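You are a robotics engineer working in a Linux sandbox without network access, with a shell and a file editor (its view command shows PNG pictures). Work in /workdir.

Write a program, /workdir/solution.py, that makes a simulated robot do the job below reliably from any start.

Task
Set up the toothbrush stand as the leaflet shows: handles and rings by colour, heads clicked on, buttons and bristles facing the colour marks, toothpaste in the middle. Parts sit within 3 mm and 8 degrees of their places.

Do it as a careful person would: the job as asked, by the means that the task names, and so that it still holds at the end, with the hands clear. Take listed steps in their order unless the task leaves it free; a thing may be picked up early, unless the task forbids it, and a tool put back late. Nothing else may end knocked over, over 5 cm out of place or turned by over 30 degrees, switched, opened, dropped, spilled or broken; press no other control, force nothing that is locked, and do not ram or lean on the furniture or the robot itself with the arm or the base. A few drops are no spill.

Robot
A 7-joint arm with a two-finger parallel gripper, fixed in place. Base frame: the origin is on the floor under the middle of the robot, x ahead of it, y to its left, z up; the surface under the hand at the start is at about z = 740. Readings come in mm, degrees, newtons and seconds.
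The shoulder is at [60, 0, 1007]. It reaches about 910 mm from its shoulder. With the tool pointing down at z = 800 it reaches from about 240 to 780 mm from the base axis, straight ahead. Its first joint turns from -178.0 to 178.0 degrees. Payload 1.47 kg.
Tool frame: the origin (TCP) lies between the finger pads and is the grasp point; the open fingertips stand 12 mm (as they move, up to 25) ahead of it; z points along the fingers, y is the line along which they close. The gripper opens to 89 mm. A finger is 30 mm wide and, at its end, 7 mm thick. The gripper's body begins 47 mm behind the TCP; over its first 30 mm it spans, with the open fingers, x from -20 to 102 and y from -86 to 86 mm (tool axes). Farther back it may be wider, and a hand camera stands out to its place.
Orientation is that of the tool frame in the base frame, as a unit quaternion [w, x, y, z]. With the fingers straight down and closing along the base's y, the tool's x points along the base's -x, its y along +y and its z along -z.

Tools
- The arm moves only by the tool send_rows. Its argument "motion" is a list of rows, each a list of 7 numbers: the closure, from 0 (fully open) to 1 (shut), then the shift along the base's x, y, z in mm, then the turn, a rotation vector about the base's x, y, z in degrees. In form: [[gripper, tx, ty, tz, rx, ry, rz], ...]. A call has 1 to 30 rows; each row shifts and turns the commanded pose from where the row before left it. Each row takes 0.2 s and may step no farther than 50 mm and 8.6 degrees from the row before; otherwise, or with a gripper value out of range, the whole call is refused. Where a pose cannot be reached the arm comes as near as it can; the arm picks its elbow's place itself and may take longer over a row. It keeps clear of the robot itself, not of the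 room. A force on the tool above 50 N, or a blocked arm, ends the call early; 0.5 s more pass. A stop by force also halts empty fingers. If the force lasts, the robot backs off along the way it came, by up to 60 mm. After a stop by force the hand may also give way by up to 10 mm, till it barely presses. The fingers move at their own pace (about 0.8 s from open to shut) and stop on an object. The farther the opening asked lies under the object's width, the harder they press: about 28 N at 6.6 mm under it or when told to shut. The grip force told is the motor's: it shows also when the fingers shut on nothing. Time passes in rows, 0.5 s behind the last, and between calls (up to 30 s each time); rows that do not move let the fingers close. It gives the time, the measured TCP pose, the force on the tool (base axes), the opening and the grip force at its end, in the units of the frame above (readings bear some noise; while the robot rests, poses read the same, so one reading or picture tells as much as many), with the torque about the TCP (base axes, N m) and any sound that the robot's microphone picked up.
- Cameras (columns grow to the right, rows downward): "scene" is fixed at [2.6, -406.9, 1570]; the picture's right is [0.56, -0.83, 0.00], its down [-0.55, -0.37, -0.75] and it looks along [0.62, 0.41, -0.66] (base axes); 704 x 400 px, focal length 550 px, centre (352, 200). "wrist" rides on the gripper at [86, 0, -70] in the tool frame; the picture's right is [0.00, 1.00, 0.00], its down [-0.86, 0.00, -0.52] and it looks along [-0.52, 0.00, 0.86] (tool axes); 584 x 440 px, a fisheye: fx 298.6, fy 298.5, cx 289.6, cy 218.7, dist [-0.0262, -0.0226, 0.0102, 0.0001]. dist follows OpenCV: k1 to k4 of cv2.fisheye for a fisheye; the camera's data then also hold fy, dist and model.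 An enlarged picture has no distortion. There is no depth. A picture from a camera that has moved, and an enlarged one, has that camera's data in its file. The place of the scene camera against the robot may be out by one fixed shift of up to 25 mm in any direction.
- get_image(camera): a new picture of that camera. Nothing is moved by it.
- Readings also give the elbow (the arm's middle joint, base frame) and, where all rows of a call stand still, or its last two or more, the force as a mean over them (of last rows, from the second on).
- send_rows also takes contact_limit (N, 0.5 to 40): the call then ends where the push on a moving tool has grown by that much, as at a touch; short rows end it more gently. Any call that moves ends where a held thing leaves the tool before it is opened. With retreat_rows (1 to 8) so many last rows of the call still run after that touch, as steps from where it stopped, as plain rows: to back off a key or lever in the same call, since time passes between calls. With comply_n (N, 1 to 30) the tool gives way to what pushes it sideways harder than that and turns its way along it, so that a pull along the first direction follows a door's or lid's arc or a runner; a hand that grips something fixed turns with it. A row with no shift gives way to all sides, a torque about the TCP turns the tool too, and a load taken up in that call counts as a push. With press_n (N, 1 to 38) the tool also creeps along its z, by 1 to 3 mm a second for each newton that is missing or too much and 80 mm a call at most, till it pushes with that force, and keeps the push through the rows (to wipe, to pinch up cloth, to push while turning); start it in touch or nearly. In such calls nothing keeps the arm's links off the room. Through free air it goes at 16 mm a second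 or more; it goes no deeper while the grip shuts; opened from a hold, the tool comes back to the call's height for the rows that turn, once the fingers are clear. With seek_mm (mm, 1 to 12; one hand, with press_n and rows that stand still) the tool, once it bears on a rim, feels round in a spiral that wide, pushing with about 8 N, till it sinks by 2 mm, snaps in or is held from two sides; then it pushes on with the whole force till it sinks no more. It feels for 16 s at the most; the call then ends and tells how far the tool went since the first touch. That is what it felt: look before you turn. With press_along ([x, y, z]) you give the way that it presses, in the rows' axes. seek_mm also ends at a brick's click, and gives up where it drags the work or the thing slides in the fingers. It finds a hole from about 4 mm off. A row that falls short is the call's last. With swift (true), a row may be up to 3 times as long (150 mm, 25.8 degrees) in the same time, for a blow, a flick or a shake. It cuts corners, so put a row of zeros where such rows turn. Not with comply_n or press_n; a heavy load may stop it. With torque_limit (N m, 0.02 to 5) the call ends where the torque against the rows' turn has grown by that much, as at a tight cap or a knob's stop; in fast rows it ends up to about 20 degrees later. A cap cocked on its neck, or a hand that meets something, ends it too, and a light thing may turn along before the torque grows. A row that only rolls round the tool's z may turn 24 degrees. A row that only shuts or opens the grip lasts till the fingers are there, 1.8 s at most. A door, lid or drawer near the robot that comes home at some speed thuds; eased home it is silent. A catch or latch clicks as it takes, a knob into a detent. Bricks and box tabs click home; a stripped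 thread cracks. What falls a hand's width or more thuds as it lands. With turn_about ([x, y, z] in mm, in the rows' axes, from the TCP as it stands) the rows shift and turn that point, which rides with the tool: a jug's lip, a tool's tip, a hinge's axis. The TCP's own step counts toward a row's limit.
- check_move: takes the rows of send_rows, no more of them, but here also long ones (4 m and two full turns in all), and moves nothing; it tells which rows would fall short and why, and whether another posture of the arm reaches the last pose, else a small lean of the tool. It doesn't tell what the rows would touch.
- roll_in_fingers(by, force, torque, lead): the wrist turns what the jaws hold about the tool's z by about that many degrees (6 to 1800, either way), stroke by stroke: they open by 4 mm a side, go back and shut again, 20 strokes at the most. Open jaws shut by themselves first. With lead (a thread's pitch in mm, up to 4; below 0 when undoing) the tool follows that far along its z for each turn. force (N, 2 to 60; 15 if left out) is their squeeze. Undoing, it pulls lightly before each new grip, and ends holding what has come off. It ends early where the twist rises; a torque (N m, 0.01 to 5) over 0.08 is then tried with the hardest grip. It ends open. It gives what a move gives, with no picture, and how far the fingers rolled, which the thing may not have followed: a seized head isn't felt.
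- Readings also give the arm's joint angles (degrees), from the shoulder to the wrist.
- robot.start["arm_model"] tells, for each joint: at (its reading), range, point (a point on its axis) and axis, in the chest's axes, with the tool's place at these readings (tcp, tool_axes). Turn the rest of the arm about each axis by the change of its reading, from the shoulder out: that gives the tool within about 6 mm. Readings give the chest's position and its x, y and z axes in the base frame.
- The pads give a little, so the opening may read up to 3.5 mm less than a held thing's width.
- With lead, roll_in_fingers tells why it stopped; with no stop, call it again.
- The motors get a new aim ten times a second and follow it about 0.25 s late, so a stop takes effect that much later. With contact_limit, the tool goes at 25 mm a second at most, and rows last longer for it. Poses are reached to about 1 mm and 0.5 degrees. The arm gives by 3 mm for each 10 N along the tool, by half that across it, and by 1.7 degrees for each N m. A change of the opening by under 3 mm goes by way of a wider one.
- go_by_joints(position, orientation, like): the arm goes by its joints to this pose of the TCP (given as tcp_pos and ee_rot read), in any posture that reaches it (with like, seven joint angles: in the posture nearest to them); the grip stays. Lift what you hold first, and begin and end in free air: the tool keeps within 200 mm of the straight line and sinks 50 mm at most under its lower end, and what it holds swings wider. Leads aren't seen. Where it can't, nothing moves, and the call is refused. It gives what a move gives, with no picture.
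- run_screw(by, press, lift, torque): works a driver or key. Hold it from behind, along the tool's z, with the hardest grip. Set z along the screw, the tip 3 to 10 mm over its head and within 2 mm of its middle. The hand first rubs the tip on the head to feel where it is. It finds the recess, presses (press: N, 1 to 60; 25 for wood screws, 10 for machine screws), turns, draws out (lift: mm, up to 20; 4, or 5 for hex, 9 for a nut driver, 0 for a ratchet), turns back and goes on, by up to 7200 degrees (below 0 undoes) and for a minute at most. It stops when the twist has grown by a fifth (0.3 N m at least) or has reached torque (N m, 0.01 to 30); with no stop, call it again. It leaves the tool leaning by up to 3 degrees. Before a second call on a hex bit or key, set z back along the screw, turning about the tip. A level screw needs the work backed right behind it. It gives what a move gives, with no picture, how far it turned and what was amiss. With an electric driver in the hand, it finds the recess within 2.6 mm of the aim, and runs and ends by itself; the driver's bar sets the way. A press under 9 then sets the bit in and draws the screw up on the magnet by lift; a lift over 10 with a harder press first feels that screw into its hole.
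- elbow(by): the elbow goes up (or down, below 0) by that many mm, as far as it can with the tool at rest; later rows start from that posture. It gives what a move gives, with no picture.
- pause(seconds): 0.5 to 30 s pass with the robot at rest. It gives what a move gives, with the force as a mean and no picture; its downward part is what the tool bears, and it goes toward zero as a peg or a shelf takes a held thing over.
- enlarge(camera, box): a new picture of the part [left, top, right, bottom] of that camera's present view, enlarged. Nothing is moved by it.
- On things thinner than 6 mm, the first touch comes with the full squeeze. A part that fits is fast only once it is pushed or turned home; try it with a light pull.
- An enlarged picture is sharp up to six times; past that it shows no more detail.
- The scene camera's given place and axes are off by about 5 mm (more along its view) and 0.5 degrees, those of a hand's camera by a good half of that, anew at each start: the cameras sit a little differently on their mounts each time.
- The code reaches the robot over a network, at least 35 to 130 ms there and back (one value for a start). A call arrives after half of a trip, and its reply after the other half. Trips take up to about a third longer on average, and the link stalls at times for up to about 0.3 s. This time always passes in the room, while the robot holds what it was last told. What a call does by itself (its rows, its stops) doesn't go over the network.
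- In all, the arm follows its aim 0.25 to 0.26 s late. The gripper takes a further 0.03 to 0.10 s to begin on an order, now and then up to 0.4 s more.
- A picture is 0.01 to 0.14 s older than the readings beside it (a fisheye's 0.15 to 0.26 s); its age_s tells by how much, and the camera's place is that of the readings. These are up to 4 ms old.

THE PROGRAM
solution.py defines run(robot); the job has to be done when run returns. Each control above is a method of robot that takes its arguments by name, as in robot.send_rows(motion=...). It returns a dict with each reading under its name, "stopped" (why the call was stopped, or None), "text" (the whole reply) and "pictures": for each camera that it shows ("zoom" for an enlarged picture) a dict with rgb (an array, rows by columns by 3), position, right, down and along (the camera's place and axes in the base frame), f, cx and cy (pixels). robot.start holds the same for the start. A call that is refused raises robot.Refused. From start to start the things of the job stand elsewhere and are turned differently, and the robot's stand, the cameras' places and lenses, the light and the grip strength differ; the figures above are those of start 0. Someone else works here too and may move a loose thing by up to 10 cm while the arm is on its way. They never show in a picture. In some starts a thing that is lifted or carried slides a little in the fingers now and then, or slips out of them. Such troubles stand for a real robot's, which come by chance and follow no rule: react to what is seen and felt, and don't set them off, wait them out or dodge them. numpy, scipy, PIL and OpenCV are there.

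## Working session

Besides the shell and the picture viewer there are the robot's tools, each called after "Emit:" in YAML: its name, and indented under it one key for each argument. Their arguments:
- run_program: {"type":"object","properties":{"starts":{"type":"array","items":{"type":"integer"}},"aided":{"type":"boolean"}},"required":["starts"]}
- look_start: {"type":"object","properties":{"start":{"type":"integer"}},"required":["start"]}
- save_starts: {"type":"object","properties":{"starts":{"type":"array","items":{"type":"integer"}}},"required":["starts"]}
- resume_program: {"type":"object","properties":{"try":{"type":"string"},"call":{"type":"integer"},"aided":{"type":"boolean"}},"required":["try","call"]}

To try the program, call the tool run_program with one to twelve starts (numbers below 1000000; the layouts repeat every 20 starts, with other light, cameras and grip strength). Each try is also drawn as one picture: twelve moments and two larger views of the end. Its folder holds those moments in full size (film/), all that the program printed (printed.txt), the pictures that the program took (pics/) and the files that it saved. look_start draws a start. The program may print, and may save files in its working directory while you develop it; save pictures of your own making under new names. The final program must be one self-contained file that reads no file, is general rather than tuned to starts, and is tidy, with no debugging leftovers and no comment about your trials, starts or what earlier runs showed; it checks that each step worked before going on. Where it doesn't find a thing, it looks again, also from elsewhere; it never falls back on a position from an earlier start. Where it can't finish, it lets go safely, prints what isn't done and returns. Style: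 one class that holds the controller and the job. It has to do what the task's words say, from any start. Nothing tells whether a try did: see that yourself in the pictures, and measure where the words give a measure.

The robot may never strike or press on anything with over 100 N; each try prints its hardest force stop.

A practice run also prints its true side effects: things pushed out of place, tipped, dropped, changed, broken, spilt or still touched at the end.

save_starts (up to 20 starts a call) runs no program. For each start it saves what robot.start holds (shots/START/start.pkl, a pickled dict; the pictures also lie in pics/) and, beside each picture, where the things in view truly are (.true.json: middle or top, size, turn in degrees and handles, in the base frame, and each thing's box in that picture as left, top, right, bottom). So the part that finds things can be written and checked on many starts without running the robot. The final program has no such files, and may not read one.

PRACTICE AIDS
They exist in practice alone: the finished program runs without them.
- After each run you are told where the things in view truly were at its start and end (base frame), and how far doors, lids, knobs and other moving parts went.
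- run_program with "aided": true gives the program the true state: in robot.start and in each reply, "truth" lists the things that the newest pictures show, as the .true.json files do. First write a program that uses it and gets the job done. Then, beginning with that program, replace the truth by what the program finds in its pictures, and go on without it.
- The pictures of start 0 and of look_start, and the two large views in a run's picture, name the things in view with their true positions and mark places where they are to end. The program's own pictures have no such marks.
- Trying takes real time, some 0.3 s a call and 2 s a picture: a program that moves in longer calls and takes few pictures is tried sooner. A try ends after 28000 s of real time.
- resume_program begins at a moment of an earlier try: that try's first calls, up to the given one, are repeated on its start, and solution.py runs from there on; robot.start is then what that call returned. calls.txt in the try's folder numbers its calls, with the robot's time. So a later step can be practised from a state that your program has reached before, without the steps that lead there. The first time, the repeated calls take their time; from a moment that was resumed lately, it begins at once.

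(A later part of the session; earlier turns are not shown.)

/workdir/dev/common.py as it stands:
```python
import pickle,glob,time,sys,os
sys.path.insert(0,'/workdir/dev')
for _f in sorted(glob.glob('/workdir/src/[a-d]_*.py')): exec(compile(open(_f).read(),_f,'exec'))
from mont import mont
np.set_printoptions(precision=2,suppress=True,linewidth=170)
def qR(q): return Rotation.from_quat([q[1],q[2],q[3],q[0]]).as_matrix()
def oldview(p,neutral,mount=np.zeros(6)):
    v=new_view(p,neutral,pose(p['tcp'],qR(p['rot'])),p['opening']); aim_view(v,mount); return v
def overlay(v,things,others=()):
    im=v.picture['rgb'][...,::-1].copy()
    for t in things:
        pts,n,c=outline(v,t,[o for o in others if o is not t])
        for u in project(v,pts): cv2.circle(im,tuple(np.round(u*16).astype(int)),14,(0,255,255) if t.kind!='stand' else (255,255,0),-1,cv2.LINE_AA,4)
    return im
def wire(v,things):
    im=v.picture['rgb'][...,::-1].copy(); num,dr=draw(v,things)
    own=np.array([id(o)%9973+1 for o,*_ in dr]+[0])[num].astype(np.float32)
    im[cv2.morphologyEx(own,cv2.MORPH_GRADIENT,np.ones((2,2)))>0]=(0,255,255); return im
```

```bash
cd /workdir; sed -n 421,840p src/d_job.py
```

```text
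                return
        elif thing.lost and thing.pose is not None:
            for host, seat in list(self.seats_near(thing)):
                thing.host, thing.seat = host, seat
                thing.pose = self.resting(thing)
                if self.examine(thing, roam=1):
                    return
        thing.lost, thing.host, thing.faced = True, None, False
        for guess in self.guesses(thing):
            if thing is self.rack and thing.pose is not None and guess[:3, 0] @ thing.pose[:3, 0] < 0:
                guess = guess @ pose(rotation=spin(180.0))
            self.put(thing, guess)
            if self.examine(thing, roam=1.5):
                return
        raise RuntimeError(f"the {thing.name} is nowhere to be seen")

    def glance(self):
        """Checks in a wide picture that the things in sight have stayed put; returns those that have not."""
        view = self.view_of(self.wide_picture())
        drawing, moved = draw(view, self.known()), []
        for thing in self.known(self.held):
            if thing.kind != "ring" and thing.host is None and length(middle_of(thing) - view.origin) < 650:
                score, seen = agreement(thing.shape, thing.pose[None], [view], [open_ground(view, thing, drawing)])
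                thing.glanced = score[0], seen[0]
                if seen[0] > 0.6 and score[0] < 0:
                    moved.append(thing)
        return moved

    # ----------------------------------------------------------------------- getting to know the table

    def explore(self):
        """Finds the things in broad views, and calibrates the camera's mount on the stand."""
        views, doubtful = self.survey(SURVEYS[0]), []
        for thing in self.things:
            thing.lost = True
        for thing in self.things:
            if thing.kind != "head":
                guess, score = self.search(thing, views)
                thing.pose, thing.lost = (guess, False) if score > 0.1 else (None, True)
                if score < 0.35 and thing.kind in ("handle", "paste"):
                    doubtful.append(thing)
        self.locate(self.stand)
        self.locate(self.rack)
        for head, x in zip(self.heads, PEGS):
            head.host, head.seat, head.lost = self.rack, [x, 0, RACK_TOP], False
            head.pose = self.rack.pose @ pose(head.seat)
        for thing in doubtful:
            self.attempt(self.locate, thing)

    def read_marks(self, views):
        """Finds out which colour each of the stand's sockets is marked with."""
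        patches = carried(self.stand.pose, MARKS.mean(axis=1))[:, None] + circle(4, 0, 8)
        likes = sum(np.array([sampled(colour_map(view, colour), project(view, patches)).mean(axis=1)
                              for colour in COLOURS]).T for view in views)
        self.stand.colour = tuple(COLOURS[index] for index in linear_sum_assignment(-likes)[1])
        self.stand.shape = shape_of("stand", self.stand.colour)

    def calibrate(self, roam):
        """Fits the stand and the camera's mount to views from several sides. Tells whether the stand was there."""
        stand, views = self.stand, []
        outward = bearing(stand.pose[:3, 3] - SHOULDER_SPOT)
        for aside, slant, distance in STAND_VIEWS:
            target = self.viewpoint(stand, outward + aside, slant, distance)
            if target is None:
                return False
            self.travel(target)
            views.append(self.close_view(carried(stand.pose, MARKS.reshape(-1, 3)), margin=26))
        if not self.measure(stand, views, roam):
            return False
        if not self.places:
            self.read_marks(views)
        before, views = stand.pose, views + self.overview
        for search, rise in ((10, 5), (3, 5), (3, FIXED)):
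            if rise == FIXED and abs(stand.pose[2, 3] - TABLE_HEIGHT) < 3:
                stand.pose = pose([*stand.pose[:2, 3], TABLE_HEIGHT], stand.pose[:3, :3])
            freedom = 10, 10, rise, FIXED, FIXED, 3
            share = fit(stand, views, self.known(stand), freedom, search=search, mount=self.mount)
        stand.quality = share, 0
        found, stand.pose = stand.pose, before
        self.put(stand, found)
        for thing in self.known(stand):
            if thing.host is None and thing is not self.held:
                self.put(thing, shifted(thing.pose, UP * (found[2, 3] - self.table)))
        self.table, stand.lost = found[2, 3], share < 0.3
        return not stand.lost

    # ----------------------------------------------------------------------- planning

    def effort(self, tools, part, gap, host):
        """The cost of gripping or releasing a part at each of the tool poses, with the ways there and back."""
        cost, wrists = np.full(len(tools), np.inf), drawn_back(tools, WRIST_BACK)[:, :3, 3]
        good = np.flatnonzero((wrists[:, 2] > self.table + 55) & (length(wrists - self.chain.points[1]) < 730)
                              & (hand_gaps(tools, WIDTH[part.kind] + gap, [], self.table, ()) > LEAST_GAP))
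        things = self.known(part)
        hosts = [thing for thing in things if host and host.kind == "handle" and (thing is host or thing.host is host)]
        raised = shifted(tools, UP * (self.depth_in(part, host) + LIFT_GAP))
        cost[good], gaps = 0, np.full(len(tools), np.inf)
        for stop in (tools, drawn_back(tools, APPROACH[part.kind]), raised):
            if len(good):
                joints, reached = inverse(self.chain, stop[good])
                cost[good] = np.maximum(cost[good], strain_of(joints, reached))
                gaps[good] = np.minimum(gaps[good], gaps_of(*arm_balls(self.chain, joints), things, self.table) - 6)
                good = good[np.isfinite(cost[good]) & (gaps[good] > LEAST_GAP)]
        for distance in (0, 15, 35, 60):
            gaps[good] = np.minimum(gaps[good], hand_gaps(drawn_back(tools[good], distance), WIDTH[part.kind] + gap,
                                                          things, self.table, hosts))
        return cost + crowding_of(gaps)

    def plan(self, part, goals, costs, host):
        """The cheapest grasp and goal with which a part can be both taken and set down, or None."""
        grasps, grasp_costs = grasps_of(part)
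        grasp_costs = grasp_costs + self.effort(part.pose @ grasps, part, PICK_GAP[part.kind], part.host)
        tools = goals[:, None] @ grasps
        totals = grasp_costs + np.reshape(costs, (-1, 1)) + length(turn_between(tools.reshape(-1, 4, 4), np.tile(
            part.pose @ grasps, (len(goals), 1, 1)))).reshape(len(goals), -1) / 300
        queue, best = np.argsort(totals, axis=None)[:np.isfinite(totals).sum()], None
        for first in range(0, len(queue), 400):
            goal, grasp = np.unravel_index(queue[first:first + 400], totals.shape)
            if best and best.cost < totals[goal[0], grasp[0]] + 1:
                break
            cost = totals[goal, grasp] + self.effort(tools[goal, grasp], part, RELEASE_GAP[part.kind], host)
            pick = np.argmin(cost)
            if cost[pick] < (best.cost if best else np.inf):
                best = SimpleNamespace(grasp=grasps[grasp[pick]], goal=goals[goal[pick]], host=host, cost=cost[pick])
        return best

    @staticmethod
    def depth_in(part, host):
        return DEPTH[part.kind] if host else 0.0

    def table_goals(self, part, rotation):
        """Poses of a part in an attitude, turned all ways on the roomiest spots of bare table, and their costs."""
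        spots = np.array([spin(azimuth) @ [radius, 0, self.table] + SHOULDER_SPOT
                          for azimuth in range(-45, 46, 5) for radius in (400, 440, 480, 520)])
        cost = 3 * np.maximum(0, 60 - gaps_of(spots[:, None] + UP * 10, 60, self.known(part), -np.inf))
        cost += 0.2 * length(spots - part.pose[:3, 3]) + 0.3 * np.abs(length(spots[:, :2] - SHOULDER_SPOT[:2]) - 480)
        bare = np.minimum(*[wood_round(spots, radius, self.overview) for radius in (20, 45)])
        spots = spots[np.argsort(cost + 600 * np.maximum(0, 0.8 - bare))[:3]]
        rotations, rise = spin(TURNS) @ rotation, (WIDTH if tilt_of(rotation) > 45 else HEIGHT)[part.kind] / 2
        goals = pose(spots[:, None] + UP * rise - rotations[:, :, 2] * HEIGHT[part.kind] / 2, rotations).reshape(-1, 4, 4)
        gaps = gaps_of(carried(goals, part.shape.skin), 0, self.known(part), -np.inf)
        return goals, crowding_of(gaps, 30) + np.repeat(0.2 * np.arange(len(spots)), len(TURNS))

    def plan_for(self, part, place):
        """Straight to its place if that can be done; else onto the table, standing or at least nearer."""
        goal = self.goal_of(place)
        if part.kind in ("ring", "paste"):
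            plan = self.plan(part, goal @ pose(rotation=spin(TURNS)), 0 * TURNS, place.host)
        else:
            plan = None if lying(part) else self.plan(part, goal[None], 0, place.host)
        if not plan:
            goals, costs = self.table_goals(part, np.eye(3))
            facing = [bearing(each[..., :3, 0]) - bearing(each[..., :3, 3] - SHOULDER_SPOT) for each in (goals, goal)]
            plan = self.plan(part, goals, 5 + costs + part.faced * (wrapped(facing[0] - facing[1]) / 70) ** 2, None)
        if not plan and lying(part):
            goals, costs = self.table_goals(part, laid_down(-part.pose[2, :3]))
            plan = self.plan(part, goals[::3], 10 + costs[::3], None)
        return plan

    def easiest_head(self, place):
        """Of the heads that are left, the one that is easiest to bring to a place."""
        free = [head for head in self.heads if all(head is not other.part for other in self.places)]
        for head in free:
            if not head.lost and not head.faced:
                self.locate(head)
        plans = [None if head.lost else self.plan_for(head, place) for head in free]
        return free[np.argmin([plan.cost if plan else np.inf for plan in plans])]

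    # ----------------------------------------------------------------------- handling

    def grip(self, part, grasp):
        """Comes along the fingers after a last look, and closes them on a part."""
        width, planned = WIDTH[part.kind], part.pose
        self.open_to(width + PICK_GAP[part.kind])
        self.travel(drawn_back(planned @ grasp, APPROACH[part.kind]))
        view = self.close_view(carried(planned, part.shape.corners))
        if not self.measure(part, [view], respin=False) or length(part.pose[:3, 3] - planned[:3, 3]) > 5:
            raise RuntimeError(f"the {part.name} is no longer where it was")
        target = part.pose @ grasp
        self.slide(drawn_back(target, APPROACH[part.kind] - 5))
        if self.slide(target, step=5, contact_limit=5) and length(self.tool[:3, 3] - target[:3, 3]) > 3:
            raise RuntimeError(f"the fingers met something on their way to the {part.name}")
        self.settle(target, 0.7)
        self.open_to(0.0)
        if not width - 9 < self.reading["opening"] < width + 2:
            raise RuntimeError(f"the fingers missed the {part.name}")
        self.held, self.hold = part, np.linalg.inv(grasp)

    def lift(self, part):
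        rise, part.host = self.depth_in(part, part.host) + LIFT_GAP, None
        self.slide(shifted(self.aim, UP * rise), step=6)

    def sight_in_hand(self, part, goal, host):
        """Measures the held part, which may have slid down, and a handle below it; returns the goal as it then stands."""
        view = self.close_view(np.r_[carried(part.pose, part.shape.corners), carried(goal, circle(14, -15, 8))], margin=8)
        expected, best = part.pose, (0.2, part.pose)
        for drop in SLIDES[part.kind]:
            self.put(part, shifted(expected, -UP * drop))
            share = self.measure(part, [view]) - 0.06 * (drop > 0)
            if share > best[0]:
                best = share, part.pose
            if share > 0.55 and length(part.pose[:3, 3] - expected[:3, 3]) < 2:
                break
        self.put(part, best[1])
        if part.kind == "head":
            self.measure(part, [view])
        self.hold = np.linalg.inv(self.tool) @ part.pose
        if not host or host.kind != "handle":
            return goal
        seat = np.linalg.inv(host.pose) @ goal
        if not self.measure(host, [view], respin=False):
            raise RuntimeError(f"the {host.name} isn't where it was")
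        return pose((host.pose @ seat)[:3, 3], goal[:3, :3])

    def line_up(self, part, goal, host, offset):
        """Brings the held part to an offset from its goal, till a look shows it there. Returns the goal."""
        for look in range(4):
            goal = self.sight_in_hand(part, goal, host)
            target = shifted(goal @ np.linalg.inv(self.hold), offset)
            near = length(target[:3, 3] - self.aim[:3, 3]) < 1.5 and length(turn_between(target, self.aim)) < 2
            if self.slide(target, step=5, rests=1, contact_limit=4):
                self.slide(shifted(self.aim, UP * LIFT_GAP), step=5, rests=2)
                continue
            self.settle(target)
            if near or look > 1 or not host:
                return goal
        raise RuntimeError(f"the {part.name} meets something on its way")

    def set_down(self, part, goal, host):
        """Lowers the held part onto its host or the table by feel; tries beside the spot where it is blocked."""
        depth, entered = self.depth_in(part, host), ENTERED[part.kind] if host else 8
        self.travel(shifted(goal @ np.linalg.inv(self.hold), UP * (depth + LIFT_GAP)))
        for attempt in range(7):
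            nudge = spin(140.0 * attempt) @ [(1 + 0.25 * attempt) * (attempt > 1), 0, 0]
            goal = self.line_up(part, goal, host, nudge + UP * (depth + 4))
            home = self.aim[2, 3] - depth - 4
            self.slide(shifted(self.aim, -UP * (depth + 18)), step=2, contact_limit=4)
            if self.tool[2, 3] - home < entered:
                break
            self.slide(shifted(self.aim, UP * (home + depth + LIFT_GAP - self.aim[2, 3])), step=5, rests=2)
        else:
            raise RuntimeError(f"the {part.name} won't go in")
        part.host, part.seat = host, (np.linalg.inv(host.pose) @ goal)[:3, 3] if host else None
        if part.kind == "head" and host:
            self.click(part, home)
        self.put(part, goal)

    def click(self, head, home):
        """Presses a head down its shaft, to where the tool is at a given height, till it is heard to snap."""
        head.seat, snaps = LOOSE_SEAT, self.snaps
        for force in (17, 28):
            self.slide(shifted(self.aim, UP * (home - 1.3 * force - self.aim[2, 3])), step=1.5, contact_limit=force)
            if self.snaps > snaps:
                head.seat = 0, 0, NECK_TOP
                return
        raise RuntimeError("the head didn't click")

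    def let_go(self, part):
        self.held = None
        self.open_to(WIDTH[part.kind] + RELEASE_GAP[part.kind])
        self.slide(drawn_back(self.aim, APPROACH[part.kind]), step=8)

    # ----------------------------------------------------------------------- the steps

    def lay_out(self):
        """The places of the parts, step by step as in the leaflet, the farthest of each step first."""
        sockets = sorted(zip(SOCKETS, self.stand.colour),
                         key=lambda each: -length((self.stand.pose @ [each[0], 0, 0, 1])[:2] - SHOULDER_SPOT[:2]))
        for x, colour in sockets:
            handle = self.handles[colour]
            socket = new_place("handle", colour, handle, self.stand, [x, 0, SOCKET_FLOOR])
            neck = new_place("ring", colour, self.rings[colour], handle, [0, 0, SHOULDER], after=socket)
            self.places += [socket, neck, new_place("head", colour, None, handle, [0, 0, NECK_TOP], after=neck)]
        self.places.append(new_place("paste", "middle", self.paste, self.stand, [0, 0, SOCKET_FLOOR]))

    def skew(self, part):
        """A clicked head turns with its handle, so the angle between the two is shared: this is a part's half."""
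        for head in filter(clicked, self.heads):
            half = bearing((np.linalg.inv(head.host.pose) @ head.pose)[:3, 0]) / 2
            if part is head or part is head.host:
                return half if part is head else -half
        return 0.0

    def goal_of(self, place):
        """On the host's seat and along its axis, with the front toward the marks."""
        frame = axis_frame(place.host.pose[:3, 2], self.stand.pose[:3, 1])
        return pose((place.host.pose @ pose(place.seat))[:3, 3], frame @ spin(self.skew(place.part)))

    def misfit(self, place):
        """How far a place's part is off: sideways, in height, in tilt and in spin."""
        offset = np.linalg.inv(self.goal_of(place)) @ place.part.pose
        turning = (abs(bearing(offset[:3, 0])) + min(abs(self.skew(place.part)), 3)) * (place.kind in FRONTED)
        return np.array([length(offset[:2, 3]), abs(offset[2, 3]), tilt_of(offset), turning])

    def check(self, place):
        """Looks at a place's part, wherever it is, and notes whether it sits right."""
        place.done = False
        self.locate(place.part)
        if np.all(self.misfit(place) < TOLERANCES[place.kind]) and (place.kind != "head" or clicked(place.part)):
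            place.done, place.part.host, place.part.seat = True, place.host, place.seat

    def ready(self, place):
        """Whether the parts under a place sit right, by all that has been seen of them."""
        under = place.after
        return not under or under.done and under.part.host is under.host and self.ready(under)

    def twist(self, part, goal):
        """Turns a gripped part in its seat. A clicked head takes its handle along; a loose one is clicked on."""
        target, angle = goal @ np.linalg.inv(self.hold), turn_between(part.pose, goal)[2]
        self.slide(shifted(target, UP * (self.aim[2, 3] - target[2, 3])), step=6)
        if clicked(part):
            part.host.pose = part.host.pose @ pose(rotation=spin(angle))
        elif part.kind == "head":
            self.click(part, target[2, 3])

    def fill(self, place):
        """Works on a place till its part is seen to sit right."""
        if place.tries > 1:
            self.locate(place.host)
        if place.kind == "head" and not (place.part and place.part.host is place.host):
            place.part = None
            place.part = self.easiest_head(place)
        part = place.part
        for _ in range(5):
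            self.check(place)
            if place.done:
                return
            for thing in self.glance():
                self.locate(thing)
            if not self.ready(place):
                raise RuntimeError(f"the {place.host.name} isn't ready for its {place.kind}")
            plan = self.plan_for(part, place)
            if not plan:
                raise RuntimeError(f"the {part.name} can't be gripped where it is")
            seated = part.kind in FRONTED and part.host is place.host and self.misfit(place)[0] < 9
            self.grip(part, plan.grasp)
            if seated:
                self.twist(part, self.goal_of(place))
            else:
                self.lift(part)
                self.set_down(part, plan.goal, plan.host)
            self.let_go(part)
        raise RuntimeError(f"the {part.name} still doesn't sit right")

    def recover(self):
        """After a setback: leaves what is held in its seat or puts it on the table, and draws the hand back."""
        part = self.held
        if part and not part.host:
            options = [self.table_goals(part, rotation) for rotation in (np.eye(3), laid_down(self.hold[2, :3]))]
            goals, costs = (np.concatenate(each) for each in zip(*options))
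            tools = goals @ np.linalg.inv(self.hold)
            costs += self.effort(tools, part, RELEASE_GAP[part.kind], None)
            costs += length(turn_between(tools, self.aim)) / 100
            self.set_down(part, goals[np.argmin(costs)], None)
        if part:
            self.let_go(part)
        else:
            self.open_to(self.opening or self.reading["opening"] + 18)
            if self.aim[2, 3] < self.table + 250:
                self.slide(drawn_back(self.aim, 50))
        if self.drift() > 45:
            self.take_posture(pose([500, 0, self.table + 360], leaning(0.0, 22.0)))

    def attempt(self, step, *arguments):
        """Runs a step, and makes things safe if it fails. Tells whether it went through."""
        for action in (lambda: step(*arguments), self.recover, self.recover, self.recover):
            try:
                action()
                return action != self.recover
            except (RuntimeError, self.robot.Refused) as setback:
                print(f"Setback: {setback}.")
        return False

    def set_up(self):
        """Goes through the leaflet's steps; within a step, what fails is taken up again after the rest."""
        while True:
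            for place in self.places:
                place.done = place.done and place.part.host is place.host and self.ready(place)
            waiting = [place for place in self.places if not place.done and place.tries < 7 and self.ready(place)]
            if not waiting:
                return
            place = min(waiting, key=lambda each: (STEPS.index(each.kind), each.tries))
            place.tries += 1
            self.attempt(self.fill, place)

    def work(self):
        """Sets the stand up, and looks at all parts once more, since a later step may disturb an earlier one."""
        if not any(self.attempt(self.explore) for _ in range(3)):
            print("Not done: the stand and the rack were not found, so nothing was set up.")
            return
        self.lay_out()
        for _ in range(3):
            self.set_up()
            finished = [place for place in self.places if place.done]
            for place in finished:
                self.attempt(self.check, place)
            if all(place.done for place in finished):
                break
        self.attempt(self.withdraw)
        undone = [f"{place.colour} {place.kind}" for place in self.places
                  if not place.done or abs(self.skew(place.part)) > 6]
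        print("Not done: " + ", ".join(undone) + "." if undone else "The stand is set up.")

    def withdraw(self):
        if self.held:
            self.recover()
        self.travel(self.viewpoint(self.stand, bearing(self.stand.pose[:3, 3]), 30, 420))


def run(robot):
    StandJob(robot).work()
```

```bash
cd /workdir; cat dev/wrap.py; cat dev/mock.py; cat dev/m20.sh; cat dev/cases.py
```

```text
# ---- practice wrapper (not part of the final program)
import pickle, time, builtins, traceback
_f = open('log.txt', 'w'); _t0 = time.time(); _cases = []
np.set_printoptions(precision=1, suppress=True, linewidth=200)
def LOG(*a): builtins.print(*a, file=_f, flush=True)
class Abort(Exception): pass
_n = [0]; _mute = [False]; _rng = np.random.default_rng(); BUDGET = 9; CALLS = 1400; DROPS = dict(handle=0.15, ring=0.15, head=0.25, paste=0.4)
def print(*a):
    builtins.print(*a); LOG('PRINT', *a); _n[0] += 1
    if _n[0] > BUDGET: raise Abort()
class Proxy:
    def __init__(s, r): s._r = r; s.start = r.start; s.Refused = r.Refused; s.n = 0; s.truth = []; s.clock = 0; s.pics = 0; s.drop = None
    def __getattr__(s, name):
        def call(**k):
            if s.drop is not None and name == 'send_rows':
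                m = k['motion']
                if s.drop < len(m) - 3:
                    for row in m[s.drop:s.drop + 3]: row[0] = 0.45
                    k['motion'] = m; LOG('DROP at row', s.drop, 'of', len(m)); s.drop = None
                else: s.drop = None if 'contact_limit' in k or m[0][0] < 0.99 else max(0, s.drop - len(m))
            r = getattr(s._r, name)(**k); s.n += 1
            if s.n > CALLS: raise Abort()
            s.clock = r.get('clock', s.clock)
            for cam, p in r['pictures'].items(): p['id'] = 'P%d' % s.pics; p['truth'] = r.get('truth'); s.pics += 1
            if 'tcp_pos' in r and not r['pictures']:
                snd = [l for l in r['text'].split('\n') if 'sound' in l or 'hear' in l]
                LOG('   .%d %s%s t%.0f' % (s.n, name, len(k.get('motion', [])), s.clock), 'r%.0f' % (time.time() - _t0), k.get('contact_limit', ''), r['tcp_pos'], 'F', r['force'], 'op', r['opening'], 'q', np.round(r['joint angles']).astype(int), r['stopped'] or '', *snd)
            return r
        return call
def _state(j, t):
    return dict(kind=t.kind, colour=t.colour, pose=t.pose, lost=t.lost, faced=t.faced, seat=t.seat, host=[i for i, o in enumerate(j.things) if o is t.host])
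def _vs_truth(t, truth):
    key = dict(stand='toothbrush stand', rack='brush head rack', paste='toothpaste dispenser', head='brush head', leaflet='leaflet', handle='%s toothbrush handle' % (t.colour,), ring='%s ring' % (t.colour,))[t.kind]
    T = [x for x in truth or [] if x['name'] == key]
    if not T or t.pose is None: return '?'
    m = middle_of(t) if t.kind != 'leaflet' else (t.pose @ [0, 96.5, 133, 1])[:3]; x = min(T, key=lambda x: length(m - x['centre']))
    return 'err %s yaw %.0f tilt %.0f/%s' % (m - x['centre'], wrapped(bearing(t.pose[:3, 0]) - x['yaw']) if t.kind not in ('ring', 'paste') else 0, tilt_of(t.pose), x['tilt'])
class Logged(StandJob):
    def snap(s, what, thing, views, **k):
        return dict(what=what, thing=[i for i, o in enumerate(s.things) if o is thing][0], things=[_state(s, t) for t in s.things], held=s.held is thing, tool=s.tool, table=s.table, mount=s.mount.copy(), neutral=s.neutral, args=k,
                    views=[dict({a: b for a, b in v.picture.items() if a != 'rgb'}, tool=v.tool, opening=v.opening) for v in views])
    def measure(s, thing, views, *a, **k):
        c = s.snap('measure', thing, views, a=a, k=k); before = thing.pose
        ok = StandJob.measure(s, thing, views, *a, **k); c['ok'] = ok; c['result'] = thing.pose; _cases.append(c)
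        if not _mute[0]: LOG('M%d' % (len(_cases) - 1), thing.name, 'held' if thing is s.held else 'on ' + thing.host.kind if thing.host else '', views[-1].picture['id'], 'f%.0f' % views[-1].picture['f'], 'ok' if ok else 'FAIL', 'q %.2f %.2f' % thing.quality, 'moved', thing.pose[:3, 3] - before[:3, 3], turn_between(before, thing.pose), 'faced' * int(thing.faced), _vs_truth(thing, views[-1].picture['truth']))
        return ok
    def search(s, thing, views, *a, **k):
        c = s.snap('search', thing, views, a=a, k=k); r = StandJob.search(s, thing, views, *a, **k); c['result'] = r; _cases.append(c)
        LOG('S%d' % (len(_cases) - 1), thing.name, 'propped' * len(k), '%.2f' % r[1], r[0] is not None and r[0][:3, 3], _vs_truth(SimpleNamespace(**dict(vars(thing), pose=r[0])), [t for v in views for t in v.picture['truth'] or []]))
        return r
    def calibrate(s, roam):
        r = StandJob.calibrate(s, roam); LOG('CAL', s.mount.round(2).tolist(), 'table %.2f' % s.table, s.stand.colour, s.stand.quality, s.stand.pose[:3, 3], '%.1f' % bearing(s.stand.pose[:3, 0]), _vs_truth(s.stand, [t for v in s.overview for t in v.picture['truth'] or []])); return r
    def close_view(s, *a, **k):
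        v = StandJob.close_view(s, *a, **k); _cases.append(s.snap('view', s.stand, [v])); return v
    def glance(s):
        for t in s.things: t.glanced = None
        r = StandJob.glance(s); LOG('G', s.robot.n, [t.name for t in r], *['%s %.2f/%.1f' % (t.name, *t.glanced) for t in s.things if t.glanced and t.glanced[1] > .3]); return r
    def plan_for(s, part, place):
        p = StandJob.plan_for(s, part, place); LOG('PLAN', part.name, *(('to', p.host.name if p.host else 'table', 'lean %.0f cost %.1f' % (180 - tilt_of(p.grasp), p.cost), p.goal[:3, 3]) if p else ('NONE',))); return p
    def sight_in_hand(s, part, goal, host):
        before = part.pose; n = len(_cases); _mute[0] = True
        try: g = StandJob.sight_in_hand(s, part, goal, host)
        finally: _mute[0] = False
        T = _cases[n]['views'][0]['truth']; ms = [c for c in _cases[n + 1:] if c['held']]
        LOG('H%d' % (n + 1), part.name, ['%.2f' % c['ok'] for c in ms], 'was', _vs_truth(SimpleNamespace(**dict(vars(part), pose=before)), T), 'now', _vs_truth(part, T), *(('host q%.2f' % host.quality[0], _vs_truth(host, T)) if host and host.kind == 'handle' else ()))
        return g
    def lift(s, part):
        StandJob.lift(s, part); s.lifts = getattr(s, 'lifts', 0) + 1
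        if DROPS and not getattr(part, 'dropped', 0) and _rng.random() < DROPS.get(part.kind, 0): s.robot.drop = _rng.integers(1, 18); part.dropped = 1
    def misfit(s, place):
        m = StandJob.misfit(s, place); LOG('FIT', place.colour, place.kind, m) if m[0] < 20 else 0; return m
def run(robot):
    r = Proxy(robot)
    try: Logged(r).work()
    except Abort: builtins.print('ABORTED')
    except Exception: LOG(traceback.format_exc()); builtins.print('CRASHED, see log')
    finally:
        pickle.dump(_cases, open('cases.pkl', 'wb')); LOG('END real %.0f cpu %.0f calls %d pics %d clock %.0f' % (time.time() - _t0, time.process_time(), r.n, r.pics, r.clock))
exec(open('/workdir/dev/common.py').read())
import json
wood_round=lambda spots,*a: np.ones(len(spots))
class Mock:
    class Refused(Exception): pass
    def __init__(s,n):
        s.start=pickle.load(open(f'/workdir/shots/{n}/start.pkl','rb')); s.ch=arm_chain(s.start); s.q=np.array(s.start['joint angles']); s.cmd=forward(s.ch,s.q[None])[0][0]
        s.op=89; s.calls=0; s.rows=0; s.worst=0; s.elbows=0; s.job=None; s.text=''; s.j4=[]
    def track(s,t,null=False):
        for _ in range(3):
            tools,points,axes=forward(s.ch,s.q[None])
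            e=np.r_[t[:3,3]-tools[0,:3,3],300*np.radians(turn_between(tools[0],t))]
            if length(e)<.3 and not null: break
            J=np.concatenate([np.cross(axes[0],tools[0,:3,3]-points[0]),300*axes[0]],axis=1)
            d=np.degrees(J@np.linalg.solve(J.T@J+30*np.eye(6),e))
            s.q=np.clip(s.q+d/max(1,np.abs(d).max()/10),*s.ch.limits.T)
    def reply(s,stopped=None):
        t=forward(s.ch,s.q[None])[0][0]; s.calls+=1
        return {'tcp_pos':t[:3,3],'ee_rot':np.roll(Rotation.from_matrix(t[:3,:3]).as_quat(),1),'opening':s.op,'stopped':stopped,'joint angles':s.q.copy(),'force':[0,0,0],'text':s.text}
    def send_rows(s,motion,contact_limit=None):
        m=np.array(motion); assert len(m)<=30 and length(m[:,1:4]).max()<=50 and length(m[:,4:]).max()<=8.6
        stop=None; s.text='snap' if contact_limit==17 else ''
        for r in m:
            n=pose(s.cmd[:3,3]+r[1:4],turn(r[4:])@s.cmd[:3,:3])
            if contact_limit and s.job.held and r[3]<0 and (n@s.job.hold)[2,3]<s.floor-.01:
                n=shifted(n,UP*(s.floor-(n@s.job.hold)[2,3])); stop='touch'
            for t in between(s.cmd,n,[.5,1]): s.track(t)
            s.cmd=n; s.rows+=1; s.j4.append(s.q[3])
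            if stop: break
        s.op=89*(1-m[-1,0]) if m[-1,0]<1 else s.width-1
        return s.reply(stop)
    def pause(s,seconds): return s.reply()
    def go_by_joints(s,position,orientation,like):
        s.q=np.array(like); s.cmd=pose(position,qR(orientation)); return s.reply()
    def elbow(s,by):
        s.elbows+=1
        for _ in range(60):
            tools,points,axes=forward(s.ch,s.q[None]); J=np.concatenate([np.cross(axes[0],tools[0,:3,3]-points[0]),300*axes[0]],axis=1)
            n=np.linalg.svd(J.T)[2][-1]; z=forward(s.ch,np.array([s.q+3*n,s.q,s.q-3*n]))[1][:,3,2]; k=np.argmax(z)
            if k==1: break
            s.q=s.q+3*n*(1-k); s.track(s.cmd,True)
        return s.reply()
def truth_things(n):
    T={}
    for f in sorted(glob.glob(f'/workdir/shots/{n}/pics/*.true.json')):
        for t in json.load(open(f))['things']: T[(t['name'],tuple(t['centre']))]=t
    if n<10:
        for p in pickle.load(open(f'/workdir/runs/009_start{20+n}/log.pkl','rb')):
            for t in p['truth'] or []: T[(t['name'],tuple(t['centre']))]=t
    return list(T.values())
class Dry(StandJob):
    def wide_picture(s): return None
    def close_view(s,*a,**k): return 1
    def glance(s): return []
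    def measure(s,t,*a,**k): t.faced=True; return True
    def explore(s):
        T=truth_things(s.n); heads=list(s.heads); seen=set()
        for t in T:
            n=t['name']; c=n.split()[0]
            if n in seen and n!='brush head': continue
            seen.add(n)
            th=s.stand if 'stand' in n else s.paste if 'paste' in n else s.rack if 'rack' in n else s.leaflet if 'leaflet' in n else s.handles[c] if 'handle' in n else s.rings[c] if 'ring' in n else None
            P=pose([*t['centre'][:2],750 if n=='brush head' else 740],spin(t['yaw']))
            if n=='brush head':
                P=P@pose([0,2,0])
                if not heads or any(h.pose is not None and length(h.pose[:3,3]-P[:3,3])<9 for h in s.heads): continue
                th=heads.pop(); th.host=s.rack; th.seat=[0,0,0]
            if th is None: continue
            if th is s.leaflet: P=P@pose([0,-96.5,0])
            th.pose,th.lost=P,False
        if s.rack.lost:
            s.rack.pose=pose([*np.mean([h.pose[:2,3] for h in s.heads if not h.lost],axis=0),740],s.heads[-1].pose[:3,:3]); s.rack.lost=False
        s.missing=[t.name for t in s.things if t.lost]
        for t in s.things:
            if t.lost and t.kind!='leaflet': t.pose,t.lost=pose([430+40*s.random.random(),s.random.uniform(-300,300),740]),False
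        for h in s.heads:
            if h.host: h.seat=(np.linalg.inv(s.rack.pose)@h.pose)[:3,3]
        s.stand.colour=COLOURS; s.neutral=None
        az,r,h,l=SURVEYS[0][0]; s.take_posture(pose(spin(az)@[r,0,740+h]+[60,0,0],leaning(az,l))); s.log=[]; s.drifts=[]; s.low=[]
    def plan_for(s,part,place):
        p=StandJob.plan_for(s,part,place)
        if p: s.last=p
        return p
    def grip(s,part,grasp):
        p=s.last; s.robot.width=WIDTH[part.kind]; s.robot.floor=p.goal[2,3]; s.robot.j4=[]; StandJob.grip(s,part,grasp)
    def let_go(s,part):
        StandJob.let_go(s,part); p=s.last; j4=min(s.robot.j4)
        s.log.append('%s%s%d:%.1f%s'%(part.kind[0].upper() if part.kind=='head' else part.kind[0],'' if p.host else '*',round(180-tilt_of(p.grasp)),p.cost,'(%d)'%j4 if j4<56 else ''))
    def calibrate(s,roam): return True
    def travel(s,t):
        StandJob.travel(s,t); s.drifts.append(s.drift())
    def route(s,t):
        r=StandJob.route(s,t); s.low.append(r[1].min()); return r
if __name__=='__main__':
  for n in map(int,sys.argv[1:]):
    t=time.time(); r=Mock(n); j=r.job=Dry(r); j.n=n
    try: j.work()
    except RuntimeError as e: print('CRASH',e)
    print(n,'%.0fs'%(time.time()-t),'miss',j.missing,'calls',r.calls,'rows',r.rows,'elb',r.elbows,'drift',np.sort(j.drifts)[-3:].round().astype(int),'gap',np.sort(j.low)[:2].round().astype(int),*j.log,flush=True)
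cd /workdir; export OMP_NUM_THREADS=1 OPENBLAS_NUM_THREADS=1; (timeout 560 python dev/mock.py 0 1 2 3 4 5 6 7 8 9 > /tmp/m1 2>&1 & timeout 560 python dev/mock.py 10 11 12 13 14 15 16 17 18 19 > /tmp/m2 2>&1; wait); cat /tmp/m1 /tmp/m2 | grep -v 'is set up' | sed 's/miss.*drift/drift/; s/ r[0-9]*:0\.[0-9] / /g; s/ r[0-9]*:0\.[0-9] / /g' | cut -c1-250 | tail -30
exec(open('/workdir/dev/common.py').read())
_w=open('/workdir/dev/wrap.py').read(); exec(_w[_w.index('def _vs_truth'):_w.index('class Logged')])
class Run:
    def __init__(s,d):
        s.d=glob.glob('/workdir/runs/'+d+'*')[0]; s.C=pickle.load(open(s.d+'/cases.pkl','rb'))
        s.files=[f for f in sorted(glob.glob(s.d+'/pics/*.png'),key=lambda f:int(os.path.basename(f).split('_')[0])) if not os.path.basename(f).startswith('000')]
        ids=sorted({v['id'] for c in s.C for v in c['views']})
        s.old={i:k for k,i in enumerate(ids)} if not ids[0].startswith('P') else None
    def rgb(s,i): return cv2.imread(s.files[s.old[i] if s.old else int(i[1:])])[...,::-1].copy()
    def job(s,n):
        c=s.C[n]; j=StandJob(SimpleNamespace(start=pickle.load(open('/workdir/shots/0/start.pkl','rb'))))
        for t,st in zip(j.things,c['things']):
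            t.colour=st['colour']; t.shape=shape_of(t.kind,t.colour); t.pose=st['pose']; t.lost=st['lost']; t.faced=st['faced']; t.host=j.things[st['host'][0]] if st['host'] else None
        for t,st in zip(j.things,c['things']):
            t.seat=st.get('seat')
            if t.host and t.seat is None:
                l=(np.linalg.inv(t.host.pose)@t.pose)[:3,3]
                t.seat={'handle':[min(SOCKETS,key=lambda x:abs(x-l[0])),0,22],'paste':[0,0,22],'ring':[0,0,SHOULDER],'head':[min(PEGS,key=lambda x:abs(x-l[0])),0,RACK_TOP] if t.host.kind=='rack' else [0,0,NECK_TOP]}[t.kind]
        j.table,j.mount,j.neutral,j.tool=c['table'],c['mount'].copy(),c['neutral'],c['tool']; th=j.things[c['thing']]
        if c['held']: j.held=th
        V=[]
        for v in c['views']:
            w=new_view(dict(v,rgb=s.rgb(v['id'])),j.neutral,v['tool'],v['opening']); aim_view(w,j.mount); V.append(w)
        return j,th,V,c
    def show(s,ns,out='a',cols=4,scale=.62,result=True,crop=None):
        ims=[]
        for n in ns:
            j,t,V,c=s.job(n); v=V[-1]
            if result and c['what']=='measure': t.pose=c['result']
            im=overlay(v,[t],j.known(t)) if c['what']=='measure' else v.picture['rgb'][...,::-1].copy()
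            if crop:
                u=project(v,carried(t.pose,np.array([crop[0]],float)))[0]; h=crop[1]*v.picture['f']/length(middle_of(t)-v.origin)
                im=cv2.resize(cv2.getRectSubPix(im,(int(2*h),int(2*h)),tuple(u)),(584,584),interpolation=cv2.INTER_CUBIC)
            cv2.putText(im,str(n),(5,30),0,1,(255,0,0),2); ims.append(im)
        mont(ims,'/workdir/view/%s.png'%out,cols,scale)
```

```bash
cd /workdir; for s in 13 14; do grep -B4 -A2 'fell short' runs/016_start$s/log.txt | cut -c1-220 | head -40; echo; done
```

```text
   .437 send_rows21 t838 r1018 17 [725.4, 120.6, 940.3] F [-0.8, -0.2, 0.6] op 13.2 q [ -19   56   31   53   19   81 -101] stopped in row 18: the force on the tool changed by as much as was asked; the commanded pose now 
   .438 send_rows1 t839 r1020  [724.9, 119.7, 940.4] F [-0.2, -0.3, 0.3] op 32.3 q [ -19   56   31   53   19   81 -101] 
   .439 send_rows11 t842 r1021  [730.7, 69.5, 990.6] F [-0.5, 0.1, 0.1] op 32.3 q [-16  66  33  25  15 100 -97] 
   .440 send_rows4 t843 r1022  [728.4, 77.0, 981.1] F [-0.1, 0.1, -0.2] op 32.3 q [-19  60  32  37  16  93 -99] 
PRINT Setback: the arm fell short of its aim.
   .441 send_rows5 t844 r1023  [728.1, 62.9, 994.2] F [0.3, -0.3, -0.9] op 32.3 q [-18  65  37  26  10 100 -96] 
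   .442 send_rows6 t846 r1024  [722.0, 84.1, 971.0] F [-1.1, -0.1, 0.2] op 32.0 q [-24  58  42  47   9  88 -97] 
PRINT Setback: the arm fell short of its aim.
   .443 send_rows6 t848 r1026  [724.9, 55.4, 999.3] F [0.4, -0.5, -0.8] op 32.0 q [-16  69  43  17   4 104 -94] 
   .444 send_rows3 t849 r1027  [722.9, 61.0, 991.8] F [-0.2, 0.1, -0.2] op 32.0 q [-11  75  42   5   4 108 -94] 
PRINT Setback: the arm fell short of its aim.
PLAN head to purple handle lean 30 cost 2.3 [708.7  60.6 911.5]
PLAN head to table lean 40 cost 10.8 [ 453.2 -275.3  740. ]
PLAN head to table lean 30 cost 10.2 [ 453.2 -275.3  740. ]
   .445 send_rows10 t854 r1033  [722.5, -19.0, 1008.6] F [-0.7, -0.2, -0.4] op 32.0 q [-16  77  43  -3   6 111 -91] 
   .446 send_rows25 t855 r1035  [733.6, 10.4, 1005.6] F [0.6, -0.4, -0.1] op 32.0 q [-23  67  44  24   6 100 -93] 
PRINT Setback: the arm fell short of its aim.
PLAN head to table lean 40 cost 11.0 [ 453.2 -275.3  740. ]
PLAN head to table lean 40 cost 10.2 [ 453.2 -275.3  740. ]

   .69 send_rows12 t158 r263 4 [836.0, 75.0, 925.6] F [-0.2, 0.4, -1.2] op 23.5 q [ 17  70 -24  24  -2  72  55] 
   .70 send_rows2 t158 r264  [836.0, 75.0, 925.5] F [0.2, -0.4, 0.0] op 23.5 q [ 17  70 -24  24  -2  72  55] 
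   .71 send_rows2 t160 r266  [835.5, 74.6, 923.7] F [0.0, -0.7, -0.8] op 23.5 q [ 17  70 -24  23  -1  72  56] 
   .72 send_rows4 t162 r267  [831.1, 73.1, 922.2] F [-1.1, -0.4, -1.0] op 23.5 q [ 19  60 -20  42  -6  62  56] 
PRINT Setback: the arm fell short of its aim.
   .73 send_rows18 t169 r278  [456.6, -27.5, 884.8] F [0.4, -0.3, -0.7] op 23.5 q [ 35 -10 -27 144 -45  48 108] 
   .74 elbow0 t170 r279  [456.7, -27.4, 884.9] F [-0.8, 0.9, -1.1] op 23.5 q [ 35 -10 -27 144 -45  48 108] 
--
   .249 send_rows2 t457 r541  [839.6, 62.8, 890.8] F [0.4, 0.0, 0.2] op 40.7 q [-13  64  18  45  30  59 -84] 
   .250 send_rows1 t458 r542  [839.6, 62.9, 890.6] F [-0.1, 0.5, 0.1] op 22.4 q [-13  65  18  43  30  60 -83] 
   .251 send_rows10 t461 r545  [836.6, 62.2, 890.9] F [3.0, 0.1, 2.7] op 22.4 q [-13  78  35  21  10  72 -81] 
   .252 send_rows4 t462 r547  [832.9, 63.5, 891.2] F [6.3, 0.9, 0.2] op 22.4 q [-17  64  26  48  23  57 -86] 
PRINT Setback: the arm fell short of its aim.
   .253 send_rows1 t463 r548  [832.9, 63.5, 891.0] F [0.5, 0.5, 0.1] op 36.7 q [-17  64  26  48  23  57 -86] 
   .254 send_rows10 t466 r549  [805.6, 11.1, 944.4] F [-0.1, -0.9, -0.6] op 36.7 q [-24  55  27  54  24  63 -86] 
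```

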